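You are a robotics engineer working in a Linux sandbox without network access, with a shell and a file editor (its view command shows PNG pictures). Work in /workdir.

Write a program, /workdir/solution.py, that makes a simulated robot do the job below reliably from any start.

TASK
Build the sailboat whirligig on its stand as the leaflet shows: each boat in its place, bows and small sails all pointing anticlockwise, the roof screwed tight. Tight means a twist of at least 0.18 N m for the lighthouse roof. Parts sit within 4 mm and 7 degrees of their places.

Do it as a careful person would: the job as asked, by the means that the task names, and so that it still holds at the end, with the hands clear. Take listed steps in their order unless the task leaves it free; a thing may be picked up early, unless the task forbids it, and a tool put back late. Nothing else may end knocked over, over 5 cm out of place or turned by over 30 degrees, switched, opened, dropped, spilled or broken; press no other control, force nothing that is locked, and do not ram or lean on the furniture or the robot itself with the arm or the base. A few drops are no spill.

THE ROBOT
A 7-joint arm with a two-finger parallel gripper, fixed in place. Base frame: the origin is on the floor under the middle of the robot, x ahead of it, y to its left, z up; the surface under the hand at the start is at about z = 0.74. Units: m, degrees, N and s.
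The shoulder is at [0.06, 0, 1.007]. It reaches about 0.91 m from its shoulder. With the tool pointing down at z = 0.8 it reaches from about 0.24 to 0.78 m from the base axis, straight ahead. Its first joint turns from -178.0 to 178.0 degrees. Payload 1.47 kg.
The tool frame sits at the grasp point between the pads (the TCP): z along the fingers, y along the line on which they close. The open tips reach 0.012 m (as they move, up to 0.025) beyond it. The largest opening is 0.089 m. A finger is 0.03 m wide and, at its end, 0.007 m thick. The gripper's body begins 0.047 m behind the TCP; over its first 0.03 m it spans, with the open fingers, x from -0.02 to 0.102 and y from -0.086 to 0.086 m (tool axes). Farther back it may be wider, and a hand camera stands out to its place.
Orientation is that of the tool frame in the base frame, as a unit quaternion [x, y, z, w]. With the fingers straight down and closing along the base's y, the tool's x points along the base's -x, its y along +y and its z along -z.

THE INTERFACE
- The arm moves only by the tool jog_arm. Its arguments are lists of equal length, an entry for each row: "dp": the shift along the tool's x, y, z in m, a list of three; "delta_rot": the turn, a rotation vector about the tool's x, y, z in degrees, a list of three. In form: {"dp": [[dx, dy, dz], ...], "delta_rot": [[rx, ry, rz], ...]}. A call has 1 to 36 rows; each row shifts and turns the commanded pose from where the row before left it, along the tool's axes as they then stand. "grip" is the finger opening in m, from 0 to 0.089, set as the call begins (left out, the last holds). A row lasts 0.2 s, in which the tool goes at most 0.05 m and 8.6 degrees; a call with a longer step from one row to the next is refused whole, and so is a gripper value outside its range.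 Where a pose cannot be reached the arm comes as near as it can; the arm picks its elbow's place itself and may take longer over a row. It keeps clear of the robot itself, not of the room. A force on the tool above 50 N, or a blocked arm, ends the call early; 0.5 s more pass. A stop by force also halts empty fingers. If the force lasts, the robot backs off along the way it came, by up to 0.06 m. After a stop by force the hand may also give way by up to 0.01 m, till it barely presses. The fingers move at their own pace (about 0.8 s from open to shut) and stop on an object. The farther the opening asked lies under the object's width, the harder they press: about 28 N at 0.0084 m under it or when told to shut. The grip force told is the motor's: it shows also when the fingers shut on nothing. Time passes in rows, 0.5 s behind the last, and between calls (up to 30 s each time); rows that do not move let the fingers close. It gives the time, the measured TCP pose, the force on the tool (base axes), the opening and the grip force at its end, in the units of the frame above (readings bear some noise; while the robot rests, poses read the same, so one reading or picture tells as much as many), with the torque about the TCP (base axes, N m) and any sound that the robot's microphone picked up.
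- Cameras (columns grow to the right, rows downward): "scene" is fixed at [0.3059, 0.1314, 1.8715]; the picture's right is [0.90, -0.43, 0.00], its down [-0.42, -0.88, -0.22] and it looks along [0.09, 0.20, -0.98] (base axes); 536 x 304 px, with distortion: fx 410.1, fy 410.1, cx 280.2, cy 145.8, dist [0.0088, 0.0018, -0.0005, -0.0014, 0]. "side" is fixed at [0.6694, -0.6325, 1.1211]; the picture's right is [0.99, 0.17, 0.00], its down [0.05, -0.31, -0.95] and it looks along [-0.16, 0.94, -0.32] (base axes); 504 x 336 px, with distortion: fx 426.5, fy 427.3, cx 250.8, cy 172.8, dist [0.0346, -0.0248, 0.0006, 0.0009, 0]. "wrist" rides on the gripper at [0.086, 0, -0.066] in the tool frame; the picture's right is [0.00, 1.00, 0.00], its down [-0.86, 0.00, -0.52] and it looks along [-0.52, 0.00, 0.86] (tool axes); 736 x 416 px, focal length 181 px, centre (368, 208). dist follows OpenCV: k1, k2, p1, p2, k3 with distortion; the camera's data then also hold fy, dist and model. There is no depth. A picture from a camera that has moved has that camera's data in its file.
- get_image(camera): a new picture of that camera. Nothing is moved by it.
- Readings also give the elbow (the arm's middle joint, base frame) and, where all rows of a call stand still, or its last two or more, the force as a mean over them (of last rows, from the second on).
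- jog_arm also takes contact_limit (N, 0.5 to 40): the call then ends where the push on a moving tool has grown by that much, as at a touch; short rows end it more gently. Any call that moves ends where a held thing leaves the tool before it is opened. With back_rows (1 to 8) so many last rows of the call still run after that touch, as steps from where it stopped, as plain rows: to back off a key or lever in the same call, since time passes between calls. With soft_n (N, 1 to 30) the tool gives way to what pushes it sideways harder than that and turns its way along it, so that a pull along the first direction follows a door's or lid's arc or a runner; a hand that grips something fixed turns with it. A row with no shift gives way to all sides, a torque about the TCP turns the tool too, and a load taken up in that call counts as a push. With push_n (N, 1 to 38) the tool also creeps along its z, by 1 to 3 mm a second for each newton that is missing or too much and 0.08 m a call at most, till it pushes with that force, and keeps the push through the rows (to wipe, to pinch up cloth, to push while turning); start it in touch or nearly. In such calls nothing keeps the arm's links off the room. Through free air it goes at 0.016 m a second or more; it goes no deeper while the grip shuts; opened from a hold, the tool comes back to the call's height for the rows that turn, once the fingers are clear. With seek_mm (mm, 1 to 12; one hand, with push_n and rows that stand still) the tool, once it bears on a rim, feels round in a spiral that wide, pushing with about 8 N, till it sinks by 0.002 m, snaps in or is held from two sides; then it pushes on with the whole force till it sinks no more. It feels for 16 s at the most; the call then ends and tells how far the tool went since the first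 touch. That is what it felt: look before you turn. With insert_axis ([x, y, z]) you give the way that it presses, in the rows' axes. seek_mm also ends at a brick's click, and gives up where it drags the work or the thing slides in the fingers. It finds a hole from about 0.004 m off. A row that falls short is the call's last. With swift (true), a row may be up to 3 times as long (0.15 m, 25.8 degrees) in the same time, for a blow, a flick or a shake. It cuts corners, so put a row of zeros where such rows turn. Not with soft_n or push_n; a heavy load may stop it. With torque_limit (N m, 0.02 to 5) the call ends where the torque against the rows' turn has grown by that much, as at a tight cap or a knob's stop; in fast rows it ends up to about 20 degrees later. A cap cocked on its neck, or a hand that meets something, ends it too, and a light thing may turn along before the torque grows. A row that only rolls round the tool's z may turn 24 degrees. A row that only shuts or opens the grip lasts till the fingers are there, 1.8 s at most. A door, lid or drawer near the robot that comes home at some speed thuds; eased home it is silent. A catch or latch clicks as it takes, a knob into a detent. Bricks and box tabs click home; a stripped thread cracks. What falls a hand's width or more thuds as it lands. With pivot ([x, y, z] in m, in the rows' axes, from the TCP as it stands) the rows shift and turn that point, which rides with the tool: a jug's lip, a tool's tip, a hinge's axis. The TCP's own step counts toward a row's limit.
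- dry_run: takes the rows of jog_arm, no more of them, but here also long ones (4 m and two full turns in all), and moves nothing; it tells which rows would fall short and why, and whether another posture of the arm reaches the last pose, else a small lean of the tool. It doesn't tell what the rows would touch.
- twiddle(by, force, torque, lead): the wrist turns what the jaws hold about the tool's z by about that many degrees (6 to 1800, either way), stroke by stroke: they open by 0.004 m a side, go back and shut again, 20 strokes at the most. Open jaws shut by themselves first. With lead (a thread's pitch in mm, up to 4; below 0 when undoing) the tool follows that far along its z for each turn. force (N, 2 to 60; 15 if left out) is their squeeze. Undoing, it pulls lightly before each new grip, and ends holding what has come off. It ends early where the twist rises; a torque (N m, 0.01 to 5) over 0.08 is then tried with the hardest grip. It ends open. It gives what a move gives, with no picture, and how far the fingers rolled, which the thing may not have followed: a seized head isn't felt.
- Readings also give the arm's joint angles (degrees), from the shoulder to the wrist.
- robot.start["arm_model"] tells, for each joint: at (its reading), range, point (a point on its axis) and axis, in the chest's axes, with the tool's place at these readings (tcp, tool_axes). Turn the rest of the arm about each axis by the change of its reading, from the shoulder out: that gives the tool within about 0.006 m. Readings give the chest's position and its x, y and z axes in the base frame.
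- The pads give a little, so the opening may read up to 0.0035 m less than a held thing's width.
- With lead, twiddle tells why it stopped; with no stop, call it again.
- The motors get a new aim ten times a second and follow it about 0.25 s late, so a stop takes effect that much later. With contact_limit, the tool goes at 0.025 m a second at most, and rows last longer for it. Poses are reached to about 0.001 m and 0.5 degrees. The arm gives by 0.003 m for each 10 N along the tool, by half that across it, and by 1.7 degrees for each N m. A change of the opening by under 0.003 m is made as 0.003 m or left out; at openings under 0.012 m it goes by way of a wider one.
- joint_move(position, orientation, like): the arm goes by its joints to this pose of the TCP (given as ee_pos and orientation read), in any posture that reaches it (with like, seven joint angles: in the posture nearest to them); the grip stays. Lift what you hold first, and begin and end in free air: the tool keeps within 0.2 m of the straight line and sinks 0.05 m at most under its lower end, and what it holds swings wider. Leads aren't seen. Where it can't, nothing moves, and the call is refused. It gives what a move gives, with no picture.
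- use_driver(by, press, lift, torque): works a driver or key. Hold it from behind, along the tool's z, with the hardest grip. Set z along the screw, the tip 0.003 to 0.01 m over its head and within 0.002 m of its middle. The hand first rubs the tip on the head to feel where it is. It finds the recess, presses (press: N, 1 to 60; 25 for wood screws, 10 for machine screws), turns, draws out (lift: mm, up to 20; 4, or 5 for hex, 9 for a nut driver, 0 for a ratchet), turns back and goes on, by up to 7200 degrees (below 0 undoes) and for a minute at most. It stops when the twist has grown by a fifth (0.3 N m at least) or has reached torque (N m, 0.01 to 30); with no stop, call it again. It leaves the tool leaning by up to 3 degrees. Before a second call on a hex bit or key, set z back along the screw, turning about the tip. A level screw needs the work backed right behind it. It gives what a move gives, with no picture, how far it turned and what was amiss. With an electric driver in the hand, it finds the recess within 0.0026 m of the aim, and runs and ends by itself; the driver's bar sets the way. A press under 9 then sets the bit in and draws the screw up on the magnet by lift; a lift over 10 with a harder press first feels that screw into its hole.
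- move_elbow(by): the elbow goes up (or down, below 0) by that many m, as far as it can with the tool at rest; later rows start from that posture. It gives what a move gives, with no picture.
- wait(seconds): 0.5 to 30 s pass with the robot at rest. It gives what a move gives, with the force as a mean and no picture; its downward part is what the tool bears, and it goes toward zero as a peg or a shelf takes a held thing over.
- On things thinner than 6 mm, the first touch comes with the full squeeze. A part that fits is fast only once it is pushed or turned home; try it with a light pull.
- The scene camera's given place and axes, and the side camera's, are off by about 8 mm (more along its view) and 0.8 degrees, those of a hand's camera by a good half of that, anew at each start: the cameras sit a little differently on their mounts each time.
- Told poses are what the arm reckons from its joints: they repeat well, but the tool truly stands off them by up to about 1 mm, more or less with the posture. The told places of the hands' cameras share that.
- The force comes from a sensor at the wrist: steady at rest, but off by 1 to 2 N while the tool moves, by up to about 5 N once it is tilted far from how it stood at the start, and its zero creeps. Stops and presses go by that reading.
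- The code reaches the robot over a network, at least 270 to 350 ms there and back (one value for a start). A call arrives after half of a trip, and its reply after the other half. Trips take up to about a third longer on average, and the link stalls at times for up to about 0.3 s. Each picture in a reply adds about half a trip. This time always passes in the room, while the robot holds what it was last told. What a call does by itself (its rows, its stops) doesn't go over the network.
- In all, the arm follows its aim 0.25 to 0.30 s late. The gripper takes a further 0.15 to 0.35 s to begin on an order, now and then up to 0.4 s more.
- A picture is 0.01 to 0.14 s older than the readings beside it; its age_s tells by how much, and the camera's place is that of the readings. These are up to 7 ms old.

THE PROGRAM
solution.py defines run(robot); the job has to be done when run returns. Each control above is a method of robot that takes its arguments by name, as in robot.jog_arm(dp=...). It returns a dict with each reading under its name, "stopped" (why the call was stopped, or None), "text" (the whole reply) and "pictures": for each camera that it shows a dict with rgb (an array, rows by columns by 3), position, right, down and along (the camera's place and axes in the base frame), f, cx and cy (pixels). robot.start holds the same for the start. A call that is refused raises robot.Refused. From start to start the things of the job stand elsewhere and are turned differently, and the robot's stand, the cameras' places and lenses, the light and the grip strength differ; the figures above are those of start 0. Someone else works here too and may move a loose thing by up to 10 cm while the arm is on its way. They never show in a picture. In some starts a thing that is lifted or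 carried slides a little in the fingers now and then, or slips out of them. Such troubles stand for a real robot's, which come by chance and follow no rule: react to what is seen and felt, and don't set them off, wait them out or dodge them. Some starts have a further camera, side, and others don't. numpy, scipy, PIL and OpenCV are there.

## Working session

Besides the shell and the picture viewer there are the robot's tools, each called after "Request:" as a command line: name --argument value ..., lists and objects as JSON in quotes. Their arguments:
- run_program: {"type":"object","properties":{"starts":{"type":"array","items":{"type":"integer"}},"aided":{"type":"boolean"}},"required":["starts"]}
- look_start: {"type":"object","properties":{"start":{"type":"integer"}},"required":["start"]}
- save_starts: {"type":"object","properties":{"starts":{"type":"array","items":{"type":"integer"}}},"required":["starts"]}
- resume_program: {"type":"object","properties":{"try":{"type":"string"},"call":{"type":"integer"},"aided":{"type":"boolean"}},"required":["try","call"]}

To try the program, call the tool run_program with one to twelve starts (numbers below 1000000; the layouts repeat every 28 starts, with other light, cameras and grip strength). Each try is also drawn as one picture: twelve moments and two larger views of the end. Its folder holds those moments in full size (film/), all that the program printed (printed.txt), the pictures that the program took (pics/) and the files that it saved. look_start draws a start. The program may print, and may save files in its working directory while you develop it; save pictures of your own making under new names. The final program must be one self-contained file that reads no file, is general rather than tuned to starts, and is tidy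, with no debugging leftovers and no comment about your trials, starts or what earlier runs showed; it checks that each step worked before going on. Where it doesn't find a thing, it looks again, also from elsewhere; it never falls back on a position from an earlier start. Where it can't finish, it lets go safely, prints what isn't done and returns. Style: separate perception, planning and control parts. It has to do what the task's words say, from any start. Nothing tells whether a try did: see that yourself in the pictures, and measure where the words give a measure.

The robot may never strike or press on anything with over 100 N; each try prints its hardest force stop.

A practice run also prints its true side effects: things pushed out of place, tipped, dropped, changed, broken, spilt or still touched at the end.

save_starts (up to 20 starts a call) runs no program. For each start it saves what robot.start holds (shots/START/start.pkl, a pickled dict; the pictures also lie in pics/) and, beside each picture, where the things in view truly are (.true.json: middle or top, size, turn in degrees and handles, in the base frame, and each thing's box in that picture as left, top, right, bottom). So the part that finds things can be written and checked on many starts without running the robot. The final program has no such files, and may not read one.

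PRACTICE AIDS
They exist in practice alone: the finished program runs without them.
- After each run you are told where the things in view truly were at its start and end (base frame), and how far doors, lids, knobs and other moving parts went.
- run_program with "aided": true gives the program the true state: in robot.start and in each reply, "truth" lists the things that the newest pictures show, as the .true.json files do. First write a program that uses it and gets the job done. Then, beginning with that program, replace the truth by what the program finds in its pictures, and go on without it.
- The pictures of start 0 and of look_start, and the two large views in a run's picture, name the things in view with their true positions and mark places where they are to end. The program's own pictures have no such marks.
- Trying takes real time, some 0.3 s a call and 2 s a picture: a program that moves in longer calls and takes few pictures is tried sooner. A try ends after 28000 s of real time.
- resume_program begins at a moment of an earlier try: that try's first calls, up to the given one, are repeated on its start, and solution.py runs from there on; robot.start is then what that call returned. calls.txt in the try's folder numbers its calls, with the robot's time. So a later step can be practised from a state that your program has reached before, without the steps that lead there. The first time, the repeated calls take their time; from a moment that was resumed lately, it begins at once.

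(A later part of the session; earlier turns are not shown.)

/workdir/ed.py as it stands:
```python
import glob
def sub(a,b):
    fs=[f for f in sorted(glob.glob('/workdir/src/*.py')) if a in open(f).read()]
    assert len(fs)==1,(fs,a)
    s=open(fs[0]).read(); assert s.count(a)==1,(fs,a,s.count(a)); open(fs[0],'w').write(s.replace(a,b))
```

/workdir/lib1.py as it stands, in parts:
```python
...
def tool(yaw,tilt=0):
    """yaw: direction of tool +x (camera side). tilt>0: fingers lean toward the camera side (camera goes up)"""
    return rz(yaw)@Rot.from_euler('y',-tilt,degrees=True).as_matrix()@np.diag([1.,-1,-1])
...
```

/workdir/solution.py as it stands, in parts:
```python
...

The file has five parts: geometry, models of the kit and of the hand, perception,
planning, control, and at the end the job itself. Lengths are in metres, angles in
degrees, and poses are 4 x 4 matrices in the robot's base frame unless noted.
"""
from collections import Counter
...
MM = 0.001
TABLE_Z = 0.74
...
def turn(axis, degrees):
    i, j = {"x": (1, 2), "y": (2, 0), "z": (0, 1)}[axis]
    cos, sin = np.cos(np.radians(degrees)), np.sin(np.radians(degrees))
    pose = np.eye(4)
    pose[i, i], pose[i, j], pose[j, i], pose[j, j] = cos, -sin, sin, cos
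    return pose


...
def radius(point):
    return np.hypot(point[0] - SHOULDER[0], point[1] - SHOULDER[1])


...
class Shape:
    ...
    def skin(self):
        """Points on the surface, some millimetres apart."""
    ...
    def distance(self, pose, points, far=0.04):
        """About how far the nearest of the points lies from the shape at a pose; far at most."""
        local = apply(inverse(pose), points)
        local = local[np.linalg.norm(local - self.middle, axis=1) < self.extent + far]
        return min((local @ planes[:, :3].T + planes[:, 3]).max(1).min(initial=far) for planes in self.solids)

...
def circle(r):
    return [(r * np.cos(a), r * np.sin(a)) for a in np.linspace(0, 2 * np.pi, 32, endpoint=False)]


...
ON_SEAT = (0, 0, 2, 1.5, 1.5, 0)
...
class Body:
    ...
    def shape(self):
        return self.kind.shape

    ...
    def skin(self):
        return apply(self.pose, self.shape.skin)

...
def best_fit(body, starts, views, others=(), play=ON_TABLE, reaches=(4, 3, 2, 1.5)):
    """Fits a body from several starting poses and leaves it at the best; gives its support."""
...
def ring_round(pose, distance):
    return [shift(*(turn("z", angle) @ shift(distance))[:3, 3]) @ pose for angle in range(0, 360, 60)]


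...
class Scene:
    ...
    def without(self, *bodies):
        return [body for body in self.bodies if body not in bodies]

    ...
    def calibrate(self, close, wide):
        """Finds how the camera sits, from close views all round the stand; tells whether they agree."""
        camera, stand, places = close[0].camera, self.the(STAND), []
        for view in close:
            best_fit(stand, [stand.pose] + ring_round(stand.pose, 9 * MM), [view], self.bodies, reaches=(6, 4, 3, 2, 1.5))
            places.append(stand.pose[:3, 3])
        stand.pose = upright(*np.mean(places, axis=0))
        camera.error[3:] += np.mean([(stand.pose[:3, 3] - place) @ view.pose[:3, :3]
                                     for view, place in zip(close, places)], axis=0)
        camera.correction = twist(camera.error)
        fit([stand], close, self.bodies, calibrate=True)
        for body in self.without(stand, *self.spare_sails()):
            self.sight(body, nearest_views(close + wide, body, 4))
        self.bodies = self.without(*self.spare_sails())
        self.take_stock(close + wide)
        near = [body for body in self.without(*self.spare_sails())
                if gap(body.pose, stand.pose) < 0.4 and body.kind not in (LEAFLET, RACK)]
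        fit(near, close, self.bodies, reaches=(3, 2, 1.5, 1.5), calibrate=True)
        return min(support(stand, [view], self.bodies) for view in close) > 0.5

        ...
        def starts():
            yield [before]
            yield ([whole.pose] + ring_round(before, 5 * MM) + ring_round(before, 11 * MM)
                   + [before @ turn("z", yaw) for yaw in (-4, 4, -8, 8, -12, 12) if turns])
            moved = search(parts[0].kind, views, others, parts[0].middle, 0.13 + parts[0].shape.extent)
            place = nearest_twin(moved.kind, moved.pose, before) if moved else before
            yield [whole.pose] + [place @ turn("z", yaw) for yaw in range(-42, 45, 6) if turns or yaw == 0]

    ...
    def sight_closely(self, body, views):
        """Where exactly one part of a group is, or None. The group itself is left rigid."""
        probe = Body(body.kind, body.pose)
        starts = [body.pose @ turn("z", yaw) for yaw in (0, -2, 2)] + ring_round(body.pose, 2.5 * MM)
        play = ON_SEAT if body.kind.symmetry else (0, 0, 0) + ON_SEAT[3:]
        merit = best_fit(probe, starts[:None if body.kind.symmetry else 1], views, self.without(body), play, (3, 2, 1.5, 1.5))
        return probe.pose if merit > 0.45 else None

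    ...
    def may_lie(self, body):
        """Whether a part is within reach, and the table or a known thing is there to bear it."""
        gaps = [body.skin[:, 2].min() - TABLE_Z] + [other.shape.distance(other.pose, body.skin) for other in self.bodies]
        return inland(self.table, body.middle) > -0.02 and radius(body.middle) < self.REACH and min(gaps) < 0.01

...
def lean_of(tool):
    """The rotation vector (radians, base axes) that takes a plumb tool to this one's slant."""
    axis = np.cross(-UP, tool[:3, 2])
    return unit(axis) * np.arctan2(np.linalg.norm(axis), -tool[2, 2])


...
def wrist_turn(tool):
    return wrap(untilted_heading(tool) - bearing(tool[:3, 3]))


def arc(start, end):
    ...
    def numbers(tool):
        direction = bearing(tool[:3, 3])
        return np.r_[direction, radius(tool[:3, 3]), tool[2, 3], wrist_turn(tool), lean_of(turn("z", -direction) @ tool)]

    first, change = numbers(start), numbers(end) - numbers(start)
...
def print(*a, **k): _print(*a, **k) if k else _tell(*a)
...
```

```bash
cd /workdir; cat src/10_models.py src/15_kinds.py; sed -n 30,70p src/40_kin.py; sed -n 203,213p src/30_find.py
```

```text
# ======================================================================================
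# Models of the kit and of the hand (dimensions in millimetres)
# ======================================================================================

class Shape:
    """A rigid thing: the edges a camera sees, convex solids, and points on its surface.

    underside is a shape with further edges, which count only for a camera that isn't well above.
    """

    def __init__(self, underside=None):
        self.underside = underside
        self.points = np.zeros((0, 3))
        self.tangents = np.zeros((0, 3))
        self.weights = np.zeros(0)
        self.cones = []
        self.solids = []
        self.corners = []

    def _add(self, points, tangents, weight):
        self.points = np.vstack([self.points, points * MM])
        self.tangents = np.vstack([self.tangents, tangents])
        self.weights = np.append(self.weights, np.full(len(points), weight))

    def line(self, corners, weight=1.0, spacing=3.0):
        corners = np.array(corners, float)
        for start, end in zip(corners, corners[1:]):
            count = max(1, round(np.linalg.norm(end - start) / spacing))
            along = (np.arange(count)[:, None] + 1.0) / (count + 1)
            self._add(start + along * (end - start), np.tile(unit(end - start), (count, 1)), weight)
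        return self

    def loop(self, outline, z, weight=1.0, spacing=3.0):
        return self.line([(x, y, z) for x, y in outline + outline[:1]], weight, spacing)

    def ring(self, r, z, x=0.0, weight=1.0):
        angle = np.linspace(0, 2 * np.pi, int(np.clip(2 * r, 16, 80)), endpoint=False)
        cos, sin, zero = np.cos(angle), np.sin(angle), 0 * angle
        self._add(np.c_[x + r * cos, r * sin, z + zero], np.c_[-sin, cos, zero], weight)
        return self

    def solid(self, corners):
        corners = np.array(corners, float) * MM
        planes = np.unique(ConvexHull(corners).equations.round(7), axis=0)
        self.solids.append(planes)
        self.corners.append(corners)
        return self

    def prism(self, outline, bottom, top):
        return self.solid([(x, y, z) for x, y in outline for z in (bottom, top)])

    def cone(self, r0, z0, r1, z1, x=0.0, weight=1.0):
        """A truncated cone; its outline in a picture depends on where the camera is."""
        self.cones.append((np.array([x, 0, z0]) * MM, np.array([r0, r1, z1 - z0]) * MM, weight))
        angle = np.linspace(0, 2 * np.pi, 24 if r0 > 6 else 8, endpoint=False)
        return self.solid([(x + r * np.cos(a), r * np.sin(a), z)
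                           for r, z in ((r0, z0), (r1, z1)) for a in angle])

    def join(self, other, pose):
        """Adds another shape, which stands upright at a pose."""
        self._add(apply(pose, other.points) / MM, other.tangents @ pose[:3, :3].T, other.weights)
        self.cones += [(apply(pose, foot), sizes, weight) for foot, sizes, weight in other.cones]
        self.solids += [planes @ inverse(pose) for planes in other.solids]
        self.corners += [apply(pose, corners) for corners in other.corners]

    @cached_property
    def boxes(self):
        """The low and the high corner of a box round each solid."""
        return np.array([(corners.min(0), corners.max(0)) for corners in self.corners])

    @cached_property
    def middle(self):
        return (self.boxes[:, 0].min(0) + self.boxes[:, 1].max(0)) / 2

    @cached_property
    def extent(self):
        return np.linalg.norm(np.vstack(self.corners) - self.middle, axis=1).max()

    @cached_property
    def skin(self):
        """Points on the surface, some millimetres apart."""
        points, spacing = list(self.corners), max(5 * MM, self.extent / 20)
        for planes, (low, high) in zip(self.solids, self.boxes):
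            counts = np.ceil((high - low) / spacing).astype(int) + 1
            grid = np.stack(np.meshgrid(*map(np.linspace, low, high, counts)), -1).reshape(-1, 3)
            depth = (grid @ planes[:, :3].T + planes[:, 3]).max(1)
            points.append(grid[(depth < 0.3 * MM) & (depth > -0.8 * spacing)])
        return np.vstack(points)

    def bottom(self, pose):
        """The height of the shape's lowest point at a pose."""
        return apply(pose, np.vstack(self.corners))[:, 2].min()

    def distance(self, pose, points, far=0.04):
        """About how far the nearest of the points lies from the shape at a pose; far at most."""
        local = apply(inverse(pose), points)
        local = local[np.linalg.norm(local - self.middle, axis=1) < self.extent + far]
        return min((local @ planes[:, :3].T + planes[:, 3]).max(1).min(initial=far) for planes in self.solids)

    def edges_from(self, eye):
        """Edge points, their directions and weights, for a camera at eye (own frame)."""
        found = [(self.points, self.tangents, self.weights)]
        if self.underside and eye[2] < 0.04:
            found.append(self.underside.edges_from(eye))
        for foot, (r0, r1, height), weight in self.cones:
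            x, y, z = eye - foot
            cosine = (r0 + (r1 - r0) * z / height) / max(np.hypot(x, y), 1e-6)
            if abs(cosine) > 0.97:
                continue
            count = int(np.clip(height / (3 * MM), 2, 24))
            along = (np.arange(count)[:, None] + 0.5) / count
            for side in (-1, 1):
                angle = np.arctan2(y, x) + side * np.arccos(cosine)
                out = np.array([np.cos(angle), np.sin(angle), 0.0])
                low, high = foot + r0 * out, foot + r1 * out + height * UP
                found.append((low + along * (high - low), np.tile(unit(high - low), (count, 1)),
                              np.full(count, weight)))
        return [np.concatenate(column) for column in zip(*found)]

    def hides(self, points, eye, margin):
        """Which points (own frame) lie behind this shape, grown by margin, seen from eye."""
        hidden = np.zeros(len(points), bool)
        if np.all(np.linalg.norm(np.cross(unit(points - eye), self.middle - eye), axis=1)
                  > self.extent + margin):
            return hidden
        for planes in self.solids:
            outside = points @ planes[:, :3].T + planes[:, 3] - margin
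            rate = (eye - points) @ planes[:, :3].T
            crossing = -outside / np.where(np.abs(rate) < 1e-12, 1e-12, rate)
            enter = np.where(rate < 0, crossing, 0.0).max(1)
            leave = np.where(rate >= 0, crossing, 1.0).min(1)
            hidden |= np.maximum(enter, 0.0) < np.minimum(leave, 1.0)
        return hidden


def rectangle(x0, x1, half_width):
    return [(x0, -half_width), (x1, -half_width), (x1, half_width), (x0, half_width)]


def circle(r):
    return [(r * np.cos(a), r * np.sin(a)) for a in np.linspace(0, 2 * np.pi, 32, endpoint=False)]


HULL_OUTLINE = [(-45, -12.5), (-21, -18), (15, -18), (44, -12), (67.5, 0),
                (44, 12), (15, 18), (-21, 18), (-45, 12.5)]
SAIL_PANELS = [([(-11.7, 0), (11.7, 0), (11.7, 14), (-11.7, 14)], 2.5),    # tab
               ([(-16, 14), (16, 14), (16, 22), (-16, 22)], 2.5),          # shoulder
               ([(-3.5, 22), (3.5, 22), (3.5, 128), (-3.5, 128)], 2.5),    # mast
               ([(-60, 24), (-3.5, 22), (-3.5, 114.5)], 2.0),              # mainsail
               ([(3.5, 22), (36, 24), (3.5, 92.5)], 2.0),                  # small sail
               ([(-3.5, 116), (-3.5, 127), (-22.5, 121.5)], 1.5)]          # flag
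SLOT_PLACES = (-105, -35, 35, 105)
RACK_TOP = TABLE_Z + 20 * MM
SAIL_SLIDE = 0.04       # how far a sail can slide between the pads and still be held (m)


def drilled_cone(foot, top, height):
    shape = Shape(Shape().ring(foot, 0, weight=0.7).ring(4.5, 0, weight=2)).cone(foot, 0, top, height)
    return shape.ring(top, height).ring(4.5, height, weight=2).ring(foot, 0, weight=0.3)


def roof_shape():
    shape = Shape(Shape().ring(20, 0, weight=0.7)).cone(20, 0, 20, 10).cone(20, 10, 3, 28).cone(5, 32, 2.5, 39)
    return shape.ring(20, 10).ring(20, 0, weight=0.3).ring(2.5, 39).ring(5, 32, weight=0.5)


def stand_shape():
    shape = Shape().cone(65, 0, 65, 12, weight=0.3).cone(20, 12, 20, 40, weight=0.3)
    shape.cone(4, 40, 4, 186).ring(3, 188, weight=2)
    return shape.ring(65, 12, weight=0.5).ring(20, 40)


def arm_shape(notch_on_top):
    shape = Shape(Shape())
    bottom, top = (0, 9) if notch_on_top else (9, 18)
    for end in (-1, 1):
        shape.prism(rectangle(14.5 * end, 140 * end, 14), 0, 18)
        shape.underside.line([(14.5 * end, -14, 0), (140 * end, -14, 0), (140 * end, 14, 0),
                              (14.5 * end, 14, 0)], spacing=4)
        shape.underside.line([(-14.5, 14 * end, bottom), (14.5, 14 * end, bottom)])
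        shape.line([(14.5 * end, -14, 18), (140 * end, -14, 18), (140 * end, 14, 18),
                    (14.5 * end, 14, 18)], spacing=4)
        shape.cone(4, 18, 4, 33, x=122 * end).ring(4, 33, x=122 * end)
        if notch_on_top:
            shape.line([(14.5 * end, -14, 18), (14.5 * end, 14, 18)], weight=0.5)
        shape.line([(-14.5, 14 * end, top), (14.5, 14 * end, top)])
    return shape.prism(rectangle(-14.5, 14.5, 14), bottom, top).ring(4.5, top, weight=2)


def hull_shape():
    underside = Shape().loop(rectangle(-14.5, 14.5, 18), 0)     # the groove, the keel line and the white stripe
    for z in (0, 5, 10):
        underside.loop(HULL_OUTLINE, z, weight=0.6)
    shape = Shape(underside).prism(HULL_OUTLINE, 0, 24).loop(HULL_OUTLINE, 24, weight=0.6)
    return shape.ring(5, 24, weight=2).loop(rectangle(13.8, 38.2, 3.2), 24, weight=2, spacing=2)


def sail_shape():
    shape = Shape()
    for outline, half_thickness in SAIL_PANELS:
        shape.solid([(x, y, z) for x, z in outline for y in (-half_thickness, half_thickness)])
        for y in (-half_thickness, half_thickness):
            shape.line([(x, y, z) for x, z in outline + outline[:1]], spacing=4)
        for x, z in outline:
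            shape.line([(x, -half_thickness, z), (x, half_thickness, z)], spacing=1.2)
    return shape


def rack_shape():
    shape = Shape().prism(rectangle(-130, 130, 30), 0, 20).loop(rectangle(-130, 130, 30), 20, spacing=5)
    for x in SLOT_PLACES:
        shape.loop(rectangle(x - 3.1, x + 3.1, 12.2), 20, weight=0.5)
    return shape


def leaflet_shape():
    face = [(0, -210, 2), (0, 210, 2), (150, 210, 265), (150, -210, 265)]
    shape = Shape().solid(face + [(x, y, 0) for x in (0, 190) for y in (-210, 210)])
    return shape.line(face + face[:1], spacing=10)


def fingertip(opening):
    """How far the tips reach beyond the TCP: the fingers ride on a linkage."""
    return -0.0299 + np.sqrt(0.055 ** 2 - (opening / 2 - 0.009) ** 2)


def hand_boxes(opening):
    """The hand as boxes (low and high corner, tool frame); the first two are the tips."""
    half, tip = opening / 2 / MM, fingertip(opening) / MM
    boxes = []
    for x, thick, z0, z1 in ((15, 7, tip - 17, tip), (16, 11, tip - 38, tip - 17),
                             (16, 19, tip - 52, tip - 38), (16, 36, tip - 70, tip - 52)):
        boxes += [((-x, half, z0), (x, half + thick, z1)), ((-x, -half - thick, z0), (x, -half, z1))]
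    knuckle = min(half + 56, 87)
    boxes += [((-12, -knuckle, -100), (12, knuckle, tip - 62)),
              ((-28, -54, -75), (28, 54, -47)),
              ((-39, -54, -175), (39, 54, -75)),
              ((-63, -22, -120), (-30, 22, -78)),
              ((70, -18, -100), (108, 18, -58)),
              ((30, -8, -130), (80, 8, -85)),
              ((-50, -50, -290), (50, 50, -175))]
    return np.array(boxes) * MM


@lru_cache(maxsize=None)
def hand_shape(opening_mm):
    """The fingers and the palm, which hide things from the hand camera."""
    shape = Shape()
    for low, high in hand_boxes(opening_mm * MM)[:10]:
        shape.solid(list(product(*zip(low / MM, high / MM))))
    return shape


@dataclass(frozen=True, eq=False)
class Grip:
    """A way to pinch a part: the jaws close along axis onto point, and their tips reach depth past it.

    A makeshift grip leaves the part's pose in the hand in doubt, and serves only to shift it.
    A deep grip holds only at its full depth, and tilt is how far the hand may lean.
    """
    point: np.ndarray
    axis: np.ndarray
    width: float
    depth: float
    cost: float
    makeshift: bool = False
    deep: bool = False
    tilt: float = 90.0


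@dataclass(frozen=True, eq=False)
class Kind:
    """A sort of thing.

    symmetry is the turn about its z axis that leaves it alike (0: any turn), slant is how far
    the hand may lean when it fits the part, and marks are spots of another colour (colour, point).
    """
    name: str
    shape: Shape
    colour: str
    symmetry: int = 360
    grips: tuple = ()
    slant: float = 0.0
    marks: tuple = ()


@dataclass(frozen=True, eq=False)
class Joint:
    """Where a part sits on the thing that bears it, and how far it slides down to get there."""
    kind: Kind
    base: Kind
    offset: np.ndarray
    depth: float


def pinch(x, z, width, depth, axis=(0, 1, 0), cost=0.0, **traits):
    return Grip(np.array([x, 0, z]) * MM, np.array(axis), width * MM, depth * MM, cost, **traits)


def askew(z, width, depth):
    """Grips with the hand leaning sideways, for a part that lies crosswise at the end of the reach."""
    return [pinch(0, z, width, depth, turn("x", roll)[:3, 1], abs(roll) / 3, makeshift=True)
            for roll in (10, -10, 18, -18)]


def by_the_faces(x, height):
    """The grip on top and underside, for a part that lies on its side."""
    return pinch(x, height / 2, height, 6, UP, makeshift=True)


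def round_part(name, shape, colour, *grips, slant=10):
    return Kind(name, shape, colour, 0, grips, slant)


def on_rod(kind, height, yaw=0):
    return Joint(kind, STAND, upright(0, 0, height * MM, yaw), (188 - height) * MM)


def on_peg(kind, arm, end):
    return Joint(kind, arm, turn("z", end) @ shift(122 * MM, 0, 13 * MM) @ turn("z", 90), 15 * MM)


ARM_GRIPS = (pinch(0, 9, 28, 7), *askew(9, 28, 7), by_the_faces(25, 18),
             pinch(35, 9, 28, 7, cost=3, makeshift=True), pinch(80, 9, 28, 7, cost=9, makeshift=True))
HULL_GRIPS = (pinch(0, 14, 36, 6), *askew(14, 36, 6), by_the_faces(0, 24))
FLAG_GRIP = pinch(-9.5, 121.5, 26, 8.5, (1, 0, 0), cost=6, deep=True)
SAIL_GRIPS = (pinch(0, 82, 5, 6), pinch(0, 94, 5, 6, cost=1), FLAG_GRIP,
              pinch(0, -3, 23.4, 6, (1, 0, 0), cost=8, makeshift=True, tilt=0),         # by the tab
              pinch(0, 5, 23.4, 6, (1, 0, 0), cost=10, makeshift=True),
              pinch(-9.5, 121.5, 26, 6, (1, 0, 0), cost=11, makeshift=True, tilt=0))    # by the flag's tip

STAND = Kind("stand", stand_shape(), "black", 0)
RACK = Kind("rack", rack_shape(), "wood", 180)
LEAFLET = Kind("leaflet", leaflet_shape(), "print")
BRASS_DISC = round_part("brass disc", drilled_cone(28, 28, 8), "brass", pinch(0, 5, 56, 2))
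TEAL_ARM = Kind("teal arm", arm_shape(True), "teal", 180, ARM_GRIPS, 10)
WHITE_ARM = Kind("white arm", arm_shape(False), "white", 180, ARM_GRIPS, 10)
WHITE_TOWER = round_part("white tower piece", drilled_cone(26, 22, 45), "white",
                         pinch(0, 34, 46.5, 6), by_the_faces(0, 45))
BLACK_TOWER = round_part("black tower piece", drilled_cone(22, 17, 35), "black",
                         pinch(0, 24, 39, 6), by_the_faces(0, 35))
GALLERY = round_part("gallery disc", drilled_cone(27, 27, 9), "sea green", pinch(0, 5, 54, 3))
LANTERN = round_part("lantern bead", drilled_cone(15, 15, 22), "yellow", pinch(0, 11, 30, 6), by_the_faces(0, 22))
ROOF = round_part("roof", roof_shape(), "red", pinch(0, 5, 40, 3), slant=0)
HULLS = [Kind(colour + " hull", hull_shape(), colour, 360, HULL_GRIPS, 35)
         for colour in ("red", "blue", "orange", "green")]
SAIL = Kind("sail", sail_shape(), "canvas", 360, SAIL_GRIPS, 48, (("red", (-9 * MM, 0, 121.5 * MM)),))

RACK_JOINTS = [Joint(SAIL, RACK, shift(x * MM, 0, 6 * MM) @ turn("z", 90), 14 * MM) for x in SLOT_PLACES]
ROD_JOINTS = [on_rod(BRASS_DISC, 40), on_rod(TEAL_ARM, 48), on_rod(WHITE_ARM, 48, 90), on_rod(WHITE_TOWER, 66),
              on_rod(BLACK_TOWER, 111), on_rod(GALLERY, 146), on_rod(LANTERN, 155), on_rod(ROOF, 182)]
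HULL_JOINTS = [on_peg(HULLS[0], TEAL_ARM, 0), on_peg(HULLS[1], WHITE_ARM, 0),
               on_peg(HULLS[2], TEAL_ARM, 180), on_peg(HULLS[3], WHITE_ARM, 180)]
SAIL_JOINTS = [Joint(SAIL, hull, shift(26 * MM, 0, 10 * MM), 14 * MM) for hull in HULLS]
LEAFLET_JOINTS = ROD_JOINTS + HULL_JOINTS + SAIL_JOINTS
            moved = moved @ make_pose(rotation, point - rotation @ point)
        return moved @ self.tool, np.array(points), np.array(axes)

    def forearm(self, angles):
        """Points along the core of the forearm and the wrist, which bulges along its hinge."""
        _, points, axes = self.forward(angles)
        corners = points[4] + np.array([(-0.34, 0), (-0.16, 0), (-0.06, -0.04), (0, -0.04), (0, 0.035)]) @ axes[4:6]
        return np.linspace(corners, [*corners[1:], points[6]], 6).reshape(-1, 3)

    def solve(self, pose):
        """Joint angles with the elbow up that reach the pose well within the limits, or None."""
        direction = bearing(pose[:3, 3])
        angles = np.array([direction, 20, 0, 100, 0, 50, wrap(direction - untilted_heading(pose))])
        last = np.inf
        for count in range(40):
            tool, points, axes = self.forward(angles)
            miss = np.r_[pose[:3, 3] - tool[:3, 3],
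                         0.25 * Rotation.from_matrix(pose[:3, :3] @ tool[:3, :3].T).as_rotvec()]
            size = np.linalg.norm(miss)
            if size < 0.5 * MM:
                return angles
            if count > 6 and size > 0.93 * last:
                break
            last = size
            rates = np.vstack([np.cross(axes, tool[:3, 3] - points).T, 0.25 * axes.T]) * self.EASE
            step = self.EASE * np.degrees(rates.T @ np.linalg.solve(rates @ rates.T + 1e-4 * np.eye(6), miss))
            angles = np.clip(angles + step * min(1, 25 / np.abs(step).max()), self.LOW, self.HIGH)
        return None


def lean_of(tool):
    """The rotation vector (radians, base axes) that takes a plumb tool to this one's slant."""
    axis = np.cross(-UP, tool[:3, 2])
    return unit(axis) * np.arctan2(np.linalg.norm(axis), -tool[2, 2])


def untilted_heading(tool):
    return heading(twist(np.r_[-lean_of(tool), 0, 0, 0]) @ tool)
        return evidence(body, views, others) + 0.02 * body.pose[2, 2] - 20 * sunk, body

    sides = [turn("x", angle) for angle in (0, 180, 90, -90)] + [turn("y", angle) for angle in (90, -90)]
    groups = [[turn("z", yaw) @ side for yaw in range(0, 360, 12)] for side in sides]
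    starts = list(islice(outline_poses(kind, point, views, others, sum(groups, []), True), 12))
    for group in groups:
        starts += islice(outline_poses(kind, point, views, others, group, False), 3)
    if last_seen is not None:
        starts.append(last_seen)
    merit, body = max(map(refined, starts), key=itemgetter(0))
```

```bash
cd /workdir; cat build.py; python3 build.py; awk 'length>120 {print FILENAME":"FNR": "length}' src/*.py; python3 -m pyflakes solution.py 2>&1 | head; python3 - <<'E'
import ast,re,collections
s=open('/workdir/solution.py').read(); t=ast.parse(s)
names=collections.Counter(re.findall(r'[A-Za-z_][A-Za-z_0-9]*',s))
for n in ast.walk(t):
    if isinstance(n,(ast.FunctionDef,ast.ClassDef)) and names[n.name]<2: print('unused def',n.name)
    if isinstance(n,ast.Name) and isinstance(n.ctx,ast.Store) and names[n.id]<2: print('unused name',n.id,n.lineno)
    if isinstance(n,ast.alias) and names[(n.asname or n.name)]<2: print('unused import',n.name)
    if isinstance(n,ast.Attribute) and isinstance(n.ctx,ast.Store) and names[n.attr]<2: print('unused attr',n.attr)
    if isinstance(n,ast.FunctionDef):
        src=ast.get_source_segment(s,n); loc=collections.Counter(re.findall(r'[A-Za-z_][A-Za-z_0-9]*',src))
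        for a in n.args.args:
            if a.arg!='self' and loc[a.arg]<2: print('unused arg',n.name,a.arg)
        for m in ast.walk(n):
            if isinstance(m,ast.Name) and isinstance(m.ctx,ast.Store) and loc[m.id]<2 and m.id!='_': print('unused local',n.name,m.id)
E
```

```text
import sys,glob
parts=sorted(glob.glob('/workdir/src/*.py'))
extra=sys.argv[1:]
open('/workdir/solution.py','w').write(''.join(open(f).read() for f in parts+extra))
src/30_find.py:308: 122
src/30_find.py:389: 126
src/30_find.py:488: 121
src/45_plan.py:11: 121
python3.13: No module named pyflakes
unused def circle
unused def run
```

```bash
cd /workdir; export OMP_NUM_THREADS=1 OPENBLAS_NUM_THREADS=1; cp -r src src_v5; python3 - <<'E'
from ed import sub
sub('''def circle(r):
    return [(r * np.cos(a), r * np.sin(a)) for a in np.linspace(0, 2 * np.pi, 32, endpoint=False)]


''','')
sub('''The file has five parts: geometry, models of the kit and of the hand, perception,
planning, control, and at the end the job itself. Lengths are in metres, angles in
degrees, and poses are 4 x 4 matrices in the robot's base frame unless noted.
''','''Parts are found by fitting their models to the hand camera's pictures. Each is gripped so
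that the hand stays clear both at the part and at its seat, is looked at in the hand and
over its seat, is lowered by feel, and is checked in its place before the next step.

The sections: geometry, models, perception, planning, control, and the job itself.
Lengths are in metres, angles in degrees, and poses are 4 x 4 matrices in the robot's
base frame unless noted.
''')
sub('''            best_fit(stand, [stand.pose] + ring_round(stand.pose, 9 * MM), [view], self.bodies, reaches=(6, 4, 3, 2, 1.5))
''','''            starts = [stand.pose] + ring_round(stand.pose, 9 * MM)
            best_fit(stand, starts, [view], self.bodies, reaches=(6, 4, 3, 2, 1.5))
''')
sub('''        starts = [body.pose @ turn("z", yaw) for yaw in (0, -2, 2)] + ring_round(body.pose, 2.5 * MM)
        play = ON_SEAT if body.kind.symmetry else (0, 0, 0) + ON_SEAT[3:]
        merit = best_fit(probe, starts[:None if body.kind.symmetry else 1], views, self.without(body), play, (3, 2, 1.5, 1.5))
''','''        starts, play = [body.pose], (0, 0, 0) + ON_SEAT[3:]
        if body.kind.symmetry:
            starts += [body.pose @ turn("z", yaw) for yaw in (-2, 2)] + ring_round(body.pose, 2.5 * MM)
            play = ON_SEAT
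        merit = best_fit(probe, starts, views, self.without(body), play, (3, 2, 1.5, 1.5))
''')
sub('''        gaps = [body.skin[:, 2].min() - TABLE_Z] + [other.shape.distance(other.pose, body.skin) for other in self.bodies]
''','''        gaps = [other.shape.distance(other.pose, body.skin) for other in self.bodies]
        gaps.append(body.skin[:, 2].min() - TABLE_Z)
''')
sub('''        return np.r_[direction, radius(tool[:3, 3]), tool[2, 3], wrist_turn(tool), lean_of(turn("z", -direction) @ tool)]
''','''        lean = lean_of(turn("z", -direction) @ tool)
        return np.r_[direction, radius(tool[:3, 3]), tool[2, 3], wrist_turn(tool), lean]
''')
E
awk 'length>120 {print FILENAME":"FNR": "length}' src/*.py; python3 build.py rec.py; python3 -c "import ast;ast.parse(open('solution.py').read())"
```

```text
(no output)
```

Request:
run_program --starts '[62,68,69,70,71,72]' --aided true

```text
start 62: the program ran to its end; ended at 1063 s after 378 calls; force stops 0; side effects: none; picture: runs/034_start62/film.png
truly, at the start (base frame, m): whirligig stand middle [0.486, 0.012, 0.834], turned -167.0 degrees; brass bearing disc middle [0.328, -0.352, 0.744], turned -137.0 degrees; teal cross arm middle [0.509, 0.132, 0.756], turned 177.0 degrees; white cross arm middle [0.544, 0.228, 0.756], turned -7.0 degrees; red boat hull middle [0.37, -0.162, 0.752], turned 112.0 degrees; wooden sail middle [0.475, 0.335, 0.81], turned -62.0 degrees; blue boat hull middle [0.455, -0.378, 0.752], turned 4.0 degrees; wooden sail middle [0.537, 0.367, 0.81], turned -62.0 degrees; orange boat hull middle [0.592, -0.38, 0.752], turned 40.0 degrees; wooden sail middle [0.599, 0.4, 0.81], turned -62.0 degrees; green boat hull middle [0.563, -0.552, 0.752], turned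 140.0 degrees; wooden sail middle [0.661, 0.433, 0.81], turned -62.0 degrees; white tower piece middle [0.497, -0.13, 0.762], turned 44.0 degrees; black tower piece middle [0.469, -0.442, 0.757], turned -81.0 degrees; gallery disc middle [0.475, -0.258, 0.744], turned -109.0 degrees; lantern bead middle [0.661, -0.29, 0.751], turned -92.0 degrees
truly, at the end (base frame, m): whirligig stand middle [0.486, 0.012, 0.834], turned -167.0 degrees; brass bearing disc middle [0.486, 0.012, 0.784], turned -81.0 degrees; teal cross arm middle [0.486, 0.013, 0.804], turned -153.0 degrees; white cross arm middle [0.486, 0.012, 0.804], turned -62.0 degrees; red boat hull middle [0.59, 0.079, 0.813], turned 117.0 degrees; wooden sail middle [0.588, 0.081, 0.875], turned 117.0 degrees; blue boat hull middle [0.419, 0.116, 0.813], turned -152.0 degrees; wooden sail middle [0.555, -0.09, 0.875], turned 28.0 degrees; orange boat hull middle [0.383, -0.053, 0.813], turned -62.0 degrees; wooden sail middle [0.384, -0.056, 0.875], turned -62.0 degrees; green boat hull middle [0.553, -0.091, 0.813], turned 28.0 degrees; wooden sail middle [0.416, 0.114, 0.875], turned -153.0 degrees; white tower piece middle [0.486, 0.012, 0.828], turned 32.0 degrees; black tower piece middle [0.486, 0.012, 0.868], turned -39.0 degrees; gallery disc middle [0.486, 0.013, 0.89], turned -82.0 degrees; lantern bead middle [0.486, 0.013, 0.906], turned -66.0 degrees

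start 68: the program ran to its end; ended at 1372 s after 500 calls; force stops 0; side effects: none; picture: runs/034_start68/film.png
truly, at the start (base frame, m): whirligig stand middle [0.443, 0.33, 0.834], turned -47.0 degrees; brass bearing disc middle [0.619, 0.381, 0.744], turned 112.0 degrees; teal cross arm middle [0.363, 0.498, 0.756], turned -156.0 degrees; white cross arm middle [0.365, 0.687, 0.756], turned -136.0 degrees; red boat hull middle [0.486, 0.018, 0.752], turned -87.0 degrees; wooden sail middle [0.118, 0.595, 0.81], turned -50.0 degrees; blue boat hull middle [0.632, -0.116, 0.752], turned 116.0 degrees; wooden sail middle [0.171, 0.64, 0.81], turned -50.0 degrees; orange boat hull middle [0.361, 0.214, 0.752], turned 47.0 degrees; wooden sail middle [0.225, 0.686, 0.81], turned -50.0 degrees; green boat hull middle [0.712, -0.004, 0.752], turned -26.0 degrees; wooden sail middle [0.278, 0.731, 0.81], turned -50.0 degrees; white tower piece middle [0.666, 0.2, 0.762], turned 13.0 degrees; black tower piece middle [0.472, 0.155, 0.757], turned 56.0 degrees; gallery disc middle [0.777, 0.148, 0.744], turned 107.0 degrees; lantern bead middle [0.633, 0.285, 0.751], turned 100.0 degrees
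truly, at the end (base frame, m): whirligig stand middle [0.443, 0.33, 0.834], turned -47.0 degrees; brass bearing disc middle [0.443, 0.33, 0.784], turned 124.0 degrees; teal cross arm middle [0.443, 0.33, 0.804], turned -177.0 degrees; white cross arm middle [0.443, 0.33, 0.804], turned -88.0 degrees; red boat hull middle [0.564, 0.347, 0.813], turned 93.0 degrees; wooden sail middle [0.321, 0.311, 0.875], turned -87.0 degrees; blue boat hull middle [0.428, 0.452, 0.813], turned -178.0 degrees; wooden sail middle [0.564, 0.35, 0.875], turned 93.0 degrees; orange boat hull middle [0.322, 0.313, 0.813], turned -88.0 degrees; wooden sail middle [0.46, 0.208, 0.875], turned 2.0 degrees; green boat hull middle [0.458, 0.208, 0.813], turned 2.0 degrees; wooden sail middle [0.425, 0.452, 0.875], turned -178.0 degrees; white tower piece middle [0.443, 0.33, 0.828], turned 48.0 degrees; black tower piece middle [0.443, 0.329, 0.868], turned 134.0 degrees; gallery disc middle [0.443, 0.33, 0.89], turned 139.0 degrees; lantern bead middle [0.443, 0.329, 0.906], turned 132.0 degrees
 334 Trouble: the green hull didn't go onto the white arm.

start 69: the program ran to its end; ended at 1255 s after 431 calls; force stops 0; side effects: none; picture: runs/034_start69/film.png
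truly, at the start (base frame, m): whirligig stand middle [0.635, 0.096, 0.834], turned 21.0 degrees; brass bearing disc middle [0.703, -0.424, 0.744], turned 71.0 degrees; teal cross arm middle [0.498, 0.052, 0.756], turned 93.0 degrees; white cross arm middle [0.515, 0.269, 0.756], turned -2.0 degrees; red boat hull middle [0.365, -0.315, 0.752], turned 87.0 degrees; wooden sail middle [0.452, 0.377, 0.81], turned -70.0 degrees; blue boat hull middle [0.3, -0.377, 0.752], turned -88.0 degrees; wooden sail middle [0.517, 0.401, 0.81], turned -70.0 degrees; orange boat hull middle [0.325, 0.056, 0.752], turned 13.0 degrees; wooden sail middle [0.583, 0.426, 0.81], turned -70.0 degrees; green boat hull middle [0.458, -0.408, 0.752], turned -83.0 degrees; wooden sail middle [0.648, 0.45, 0.81], turned -70.0 degrees; white tower piece middle [0.38, -0.195, 0.762], turned 0.0 degrees; black tower piece middle [0.674, -0.233, 0.757], turned -157.0 degrees; gallery disc middle [0.599, -0.116, 0.744], turned -28.0 degrees; lantern bead middle [0.459, -0.164, 0.751], turned 30.0 degrees
truly, at the end (base frame, m): whirligig stand middle [0.607, 0.179, 0.834], turned 17.0 degrees; brass bearing disc middle [0.607, 0.178, 0.784], turned 118.0 degrees; teal cross arm middle [0.608, 0.179, 0.804], turned 38.0 degrees; white cross arm middle [0.608, 0.179, 0.804], turned -52.0 degrees; red boat hull middle [0.697, 0.263, 0.813], turned 128.0 degrees; wooden sail middle [0.522, 0.266, 0.875], turned -142.0 degrees; blue boat hull middle [0.524, 0.268, 0.813], turned -142.0 degrees; wooden sail middle [0.694, 0.091, 0.875], turned 38.0 degrees; orange boat hull middle [0.52, 0.094, 0.813], turned -52.0 degrees; wooden sail middle [0.522, 0.092, 0.875], turned -52.0 degrees; green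 boat hull middle [0.692, 0.089, 0.813], turned 38.0 degrees; wooden sail middle [0.695, 0.266, 0.875], turned 128.0 degrees; white tower piece middle [0.608, 0.178, 0.828], turned 61.0 degrees; black tower piece middle [0.608, 0.179, 0.868], turned -119.0 degrees; gallery disc middle [0.607, 0.179, 0.89], turned 10.0 degrees; lantern bead middle [0.608, 0.179, 0.906], turned 68.0 degrees
  28 MOVED whirligig stand [0.635 0.096 0.834] [0.607 0.179 0.834] 21.0 18.0 0
  34 Trouble: the stand isn't where it was.

start 70: the program ran to its end; ended at 1487 s after 593 calls; force stops 0; side effects: none; picture: runs/034_start70/film.png
truly, at the start (base frame, m): whirligig stand middle [0.516, 0.104, 0.834], turned 6.0 degrees; brass bearing disc middle [0.441, -0.036, 0.744], turned 106.0 degrees; teal cross arm middle [0.506, 0.226, 0.756], turned -7.0 degrees; white cross arm middle [0.424, 0.301, 0.756], turned -2.0 degrees; red boat hull middle [0.348, 0.057, 0.752], turned -169.0 degrees; wooden sail middle [0.395, 0.424, 0.81], turned -85.0 degrees; blue boat hull middle [0.511, -0.443, 0.752], turned 174.0 degrees; wooden sail middle [0.465, 0.43, 0.81], turned -85.0 degrees; orange boat hull middle [0.415, -0.188, 0.752], turned 171.0 degrees; wooden sail middle [0.535, 0.437, 0.81], turned -85.0 degrees; green boat hull middle [0.348, -0.381, 0.752], turned 173.0 degrees; wooden sail middle [0.604, 0.443, 0.81], turned -85.0 degrees; white tower piece middle [0.595, -0.04, 0.762], turned -108.0 degrees; black tower piece middle [0.622, -0.194, 0.757], turned -9.0 degrees; gallery disc middle [0.296, -0.235, 0.744], turned -52.0 degrees; lantern bead middle [0.712, -0.339, 0.751], turned -87.0 degrees
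truly, at the end (base frame, m): whirligig stand middle [0.515, 0.104, 0.834], turned 6.0 degrees; brass bearing disc middle [0.515, 0.103, 0.784], turned 114.0 degrees; teal cross arm middle [0.515, 0.104, 0.804], turned 28.0 degrees; white cross arm middle [0.515, 0.104, 0.804], turned -62.0 degrees; red boat hull middle [0.618, 0.171, 0.813], turned 117.0 degrees; wooden sail middle [0.447, 0.207, 0.875], turned -153.0 degrees; blue boat hull middle [0.449, 0.207, 0.813], turned -153.0 degrees; wooden sail middle [0.617, 0.174, 0.875], turned 117.0 degrees; orange boat hull middle [0.412, 0.037, 0.813], turned -62.0 degrees; wooden sail middle [0.413, 0.035, 0.875], turned -62.0 degrees; green boat hull middle [0.582, 0.002, 0.813], turned 28.0 degrees; wooden sail middle [0.585, 0.003, 0.875], turned 27.0 degrees; white tower piece middle [0.515, 0.103, 0.828], turned -92.0 degrees; black tower piece middle [0.515, 0.104, 0.868], turned 19.0 degrees; gallery disc middle [0.515, 0.103, 0.89], turned 3.0 degrees; lantern bead middle [0.516, 0.103, 0.906], turned -45.0 degrees
 438 MOVED blue boat hull [ 0.511 -0.443  0.752] [ 0.608 -0.457  0.752] 174.0 175.0 0

start 71: the program ran to its end; ended at 1615 s after 615 calls; force stops 0; side effects: none; picture: runs/034_start71/film.png
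truly, at the start (base frame, m): whirligig stand middle [0.533, -0.07, 0.834], turned 22.0 degrees; brass bearing disc middle [0.686, -0.073, 0.744], turned -6.0 degrees; teal cross arm middle [0.432, 0.132, 0.756], turned -8.0 degrees; white cross arm middle [0.56, 0.243, 0.756], turned 7.0 degrees; red boat hull middle [0.343, -0.2, 0.752], turned 39.0 degrees; wooden sail middle [0.4, 0.414, 0.81], turned -110.0 degrees; blue boat hull middle [0.406, -0.432, 0.752], turned -41.0 degrees; wooden sail middle [0.466, 0.39, 0.81], turned -110.0 degrees; orange boat hull middle [0.354, 0.039, 0.752], turned 21.0 degrees; wooden sail middle [0.532, 0.366, 0.81], turned -110.0 degrees; green boat hull middle [0.555, -0.23, 0.752], turned -37.0 degrees; wooden sail middle [0.598, 0.342, 0.81], turned -110.0 degrees; white tower piece middle [0.592, -0.364, 0.762], turned 13.0 degrees; black tower piece middle [0.496, -0.554, 0.757], turned 15.0 degrees; gallery disc middle [0.415, -0.301, 0.744], turned -99.0 degrees; lantern bead middle [0.654, -0.255, 0.751], turned 54.0 degrees
truly, at the end (base frame, m): whirligig stand middle [0.533, -0.07, 0.834], turned 22.0 degrees; brass bearing disc middle [0.533, -0.07, 0.784], turned -30.0 degrees; teal cross arm middle [0.533, -0.069, 0.804], turned -19.0 degrees; white cross arm middle [0.533, -0.069, 0.804], turned 71.0 degrees; red boat hull middle [0.653, -0.097, 0.813], turned 71.0 degrees; wooden sail middle [0.654, -0.094, 0.875], turned 71.0 degrees; blue boat hull middle [0.562, 0.049, 0.813], turned 160.0 degrees; wooden sail middle [0.56, 0.05, 0.875], turned 160.0 degrees; orange boat hull middle [0.412, -0.041, 0.813], turned -111.0 degrees; wooden sail middle [0.411, -0.043, 0.875], turned -109.0 degrees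; green boat hull middle [0.504, -0.188, 0.813], turned -19.0 degrees; wooden sail middle [0.506, -0.189, 0.875], turned -19.0 degrees; white tower piece middle [0.533, -0.07, 0.828], turned 38.0 degrees; black tower piece middle [0.533, -0.07, 0.868], turned 74.0 degrees; gallery disc middle [0.533, -0.07, 0.89], turned -59.0 degrees; lantern bead middle [0.532, -0.07, 0.906], turned 80.0 degrees
  43 STOP jog_arm stopped in row 5: the held thing left the tool; the commanded pose is now the measured one
  43 Trouble: stopped in row 5: the held thing left the tool; the commanded pose is now the measured one.
 174 MOVED black tower piece [ 0.496 -0.554  0.757] [ 0.408 -0.542  0.757] 15.0 18.0 0
 178 Trouble: the black tower piece isn't where it was.
 421 STOP jog_arm stopped in row 6: the held thing left the tool; the commanded pose is now the measured one
 421 Trouble: stopped in row 6: the held thing left the tool; the commanded pose is now the measured one.

start 72: the program ran to its end; ended at 1207 s after 437 calls; force stops 0; side effects: none; picture: runs/034_start72/film.png
truly, at the start (base frame, m): whirligig stand middle [0.397, -0.059, 0.834], turned -90.0 degrees; brass bearing disc middle [0.525, -0.451, 0.744], turned -32.0 degrees; teal cross arm middle [0.513, 0.083, 0.756], turned -174.0 degrees; white cross arm middle [0.477, 0.204, 0.756], turned 7.0 degrees; red boat hull middle [0.329, -0.303, 0.752], turned 64.0 degrees; wooden sail middle [0.322, 0.311, 0.81], turned -84.0 degrees; blue boat hull middle [0.369, -0.461, 0.752], turned -107.0 degrees; wooden sail middle [0.391, 0.318, 0.81], turned -84.0 degrees; orange boat hull middle [0.653, -0.187, 0.752], turned -175.0 degrees; wooden sail middle [0.461, 0.325, 0.81],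 turned -84.0 degrees; green boat hull middle [0.528, -0.565, 0.752], turned 166.0 degrees; wooden sail middle [0.531, 0.332, 0.81], turned -84.0 degrees; white tower piece middle [0.678, -0.342, 0.762], turned -1.0 degrees; black tower piece middle [0.768, -0.462, 0.757], turned -50.0 degrees; gallery disc middle [0.464, -0.218, 0.744], turned 3.0 degrees; lantern bead middle [0.434, -0.586, 0.751], turned -21.0 degrees
truly, at the end (base frame, m): whirligig stand middle [0.397, -0.059, 0.834], turned -90.0 degrees; brass bearing disc middle [0.397, -0.059, 0.784], turned -8.0 degrees; teal cross arm middle [0.397, -0.06, 0.804], turned -155.0 degrees; white cross arm middle [0.398, -0.06, 0.804], turned -65.0 degrees; red boat hull middle [0.502, 0.002, 0.813], turned 115.0 degrees; wooden sail middle [0.332, 0.045, 0.875], turned -155.0 degrees; blue boat hull middle [0.334, 0.046, 0.813], turned -156.0 degrees; wooden sail middle [0.501, 0.005, 0.875], turned 116.0 degrees; orange boat hull middle [0.292, -0.123, 0.813], turned -65.0 degrees; wooden sail middle [0.293, -0.125, 0.875], turned -65.0 degrees; green boat hull middle [0.46, -0.165, 0.813], turned 26.0 degrees; wooden sail middle [0.462, -0.164, 0.875], turned 26.0 degrees; white tower piece middle [0.398, -0.06, 0.828], turned 33.0 degrees; black tower piece middle [0.397, -0.059, 0.868], turned 6.0 degrees; gallery disc middle [0.397, -0.06, 0.89], turned 58.0 degrees; lantern bead middle [0.398, -0.059, 0.906], turned 34.0 degrees
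 223 STOP jog_arm stopped in row 7: the held thing left the tool; the commanded pose is now the measured one
 223 Trouble: stopped in row 7: the held thing left the tool; the commanded pose is now the measured one.
 293  held True [ 0.1 -0.   2.8] [-0. -0.  0.] free [-0.5  0.   0.5] [-0.   1.2  0. ] 0.91 [-12 -40  30 164  24  55 -28]
 347  gauge 5.4
```

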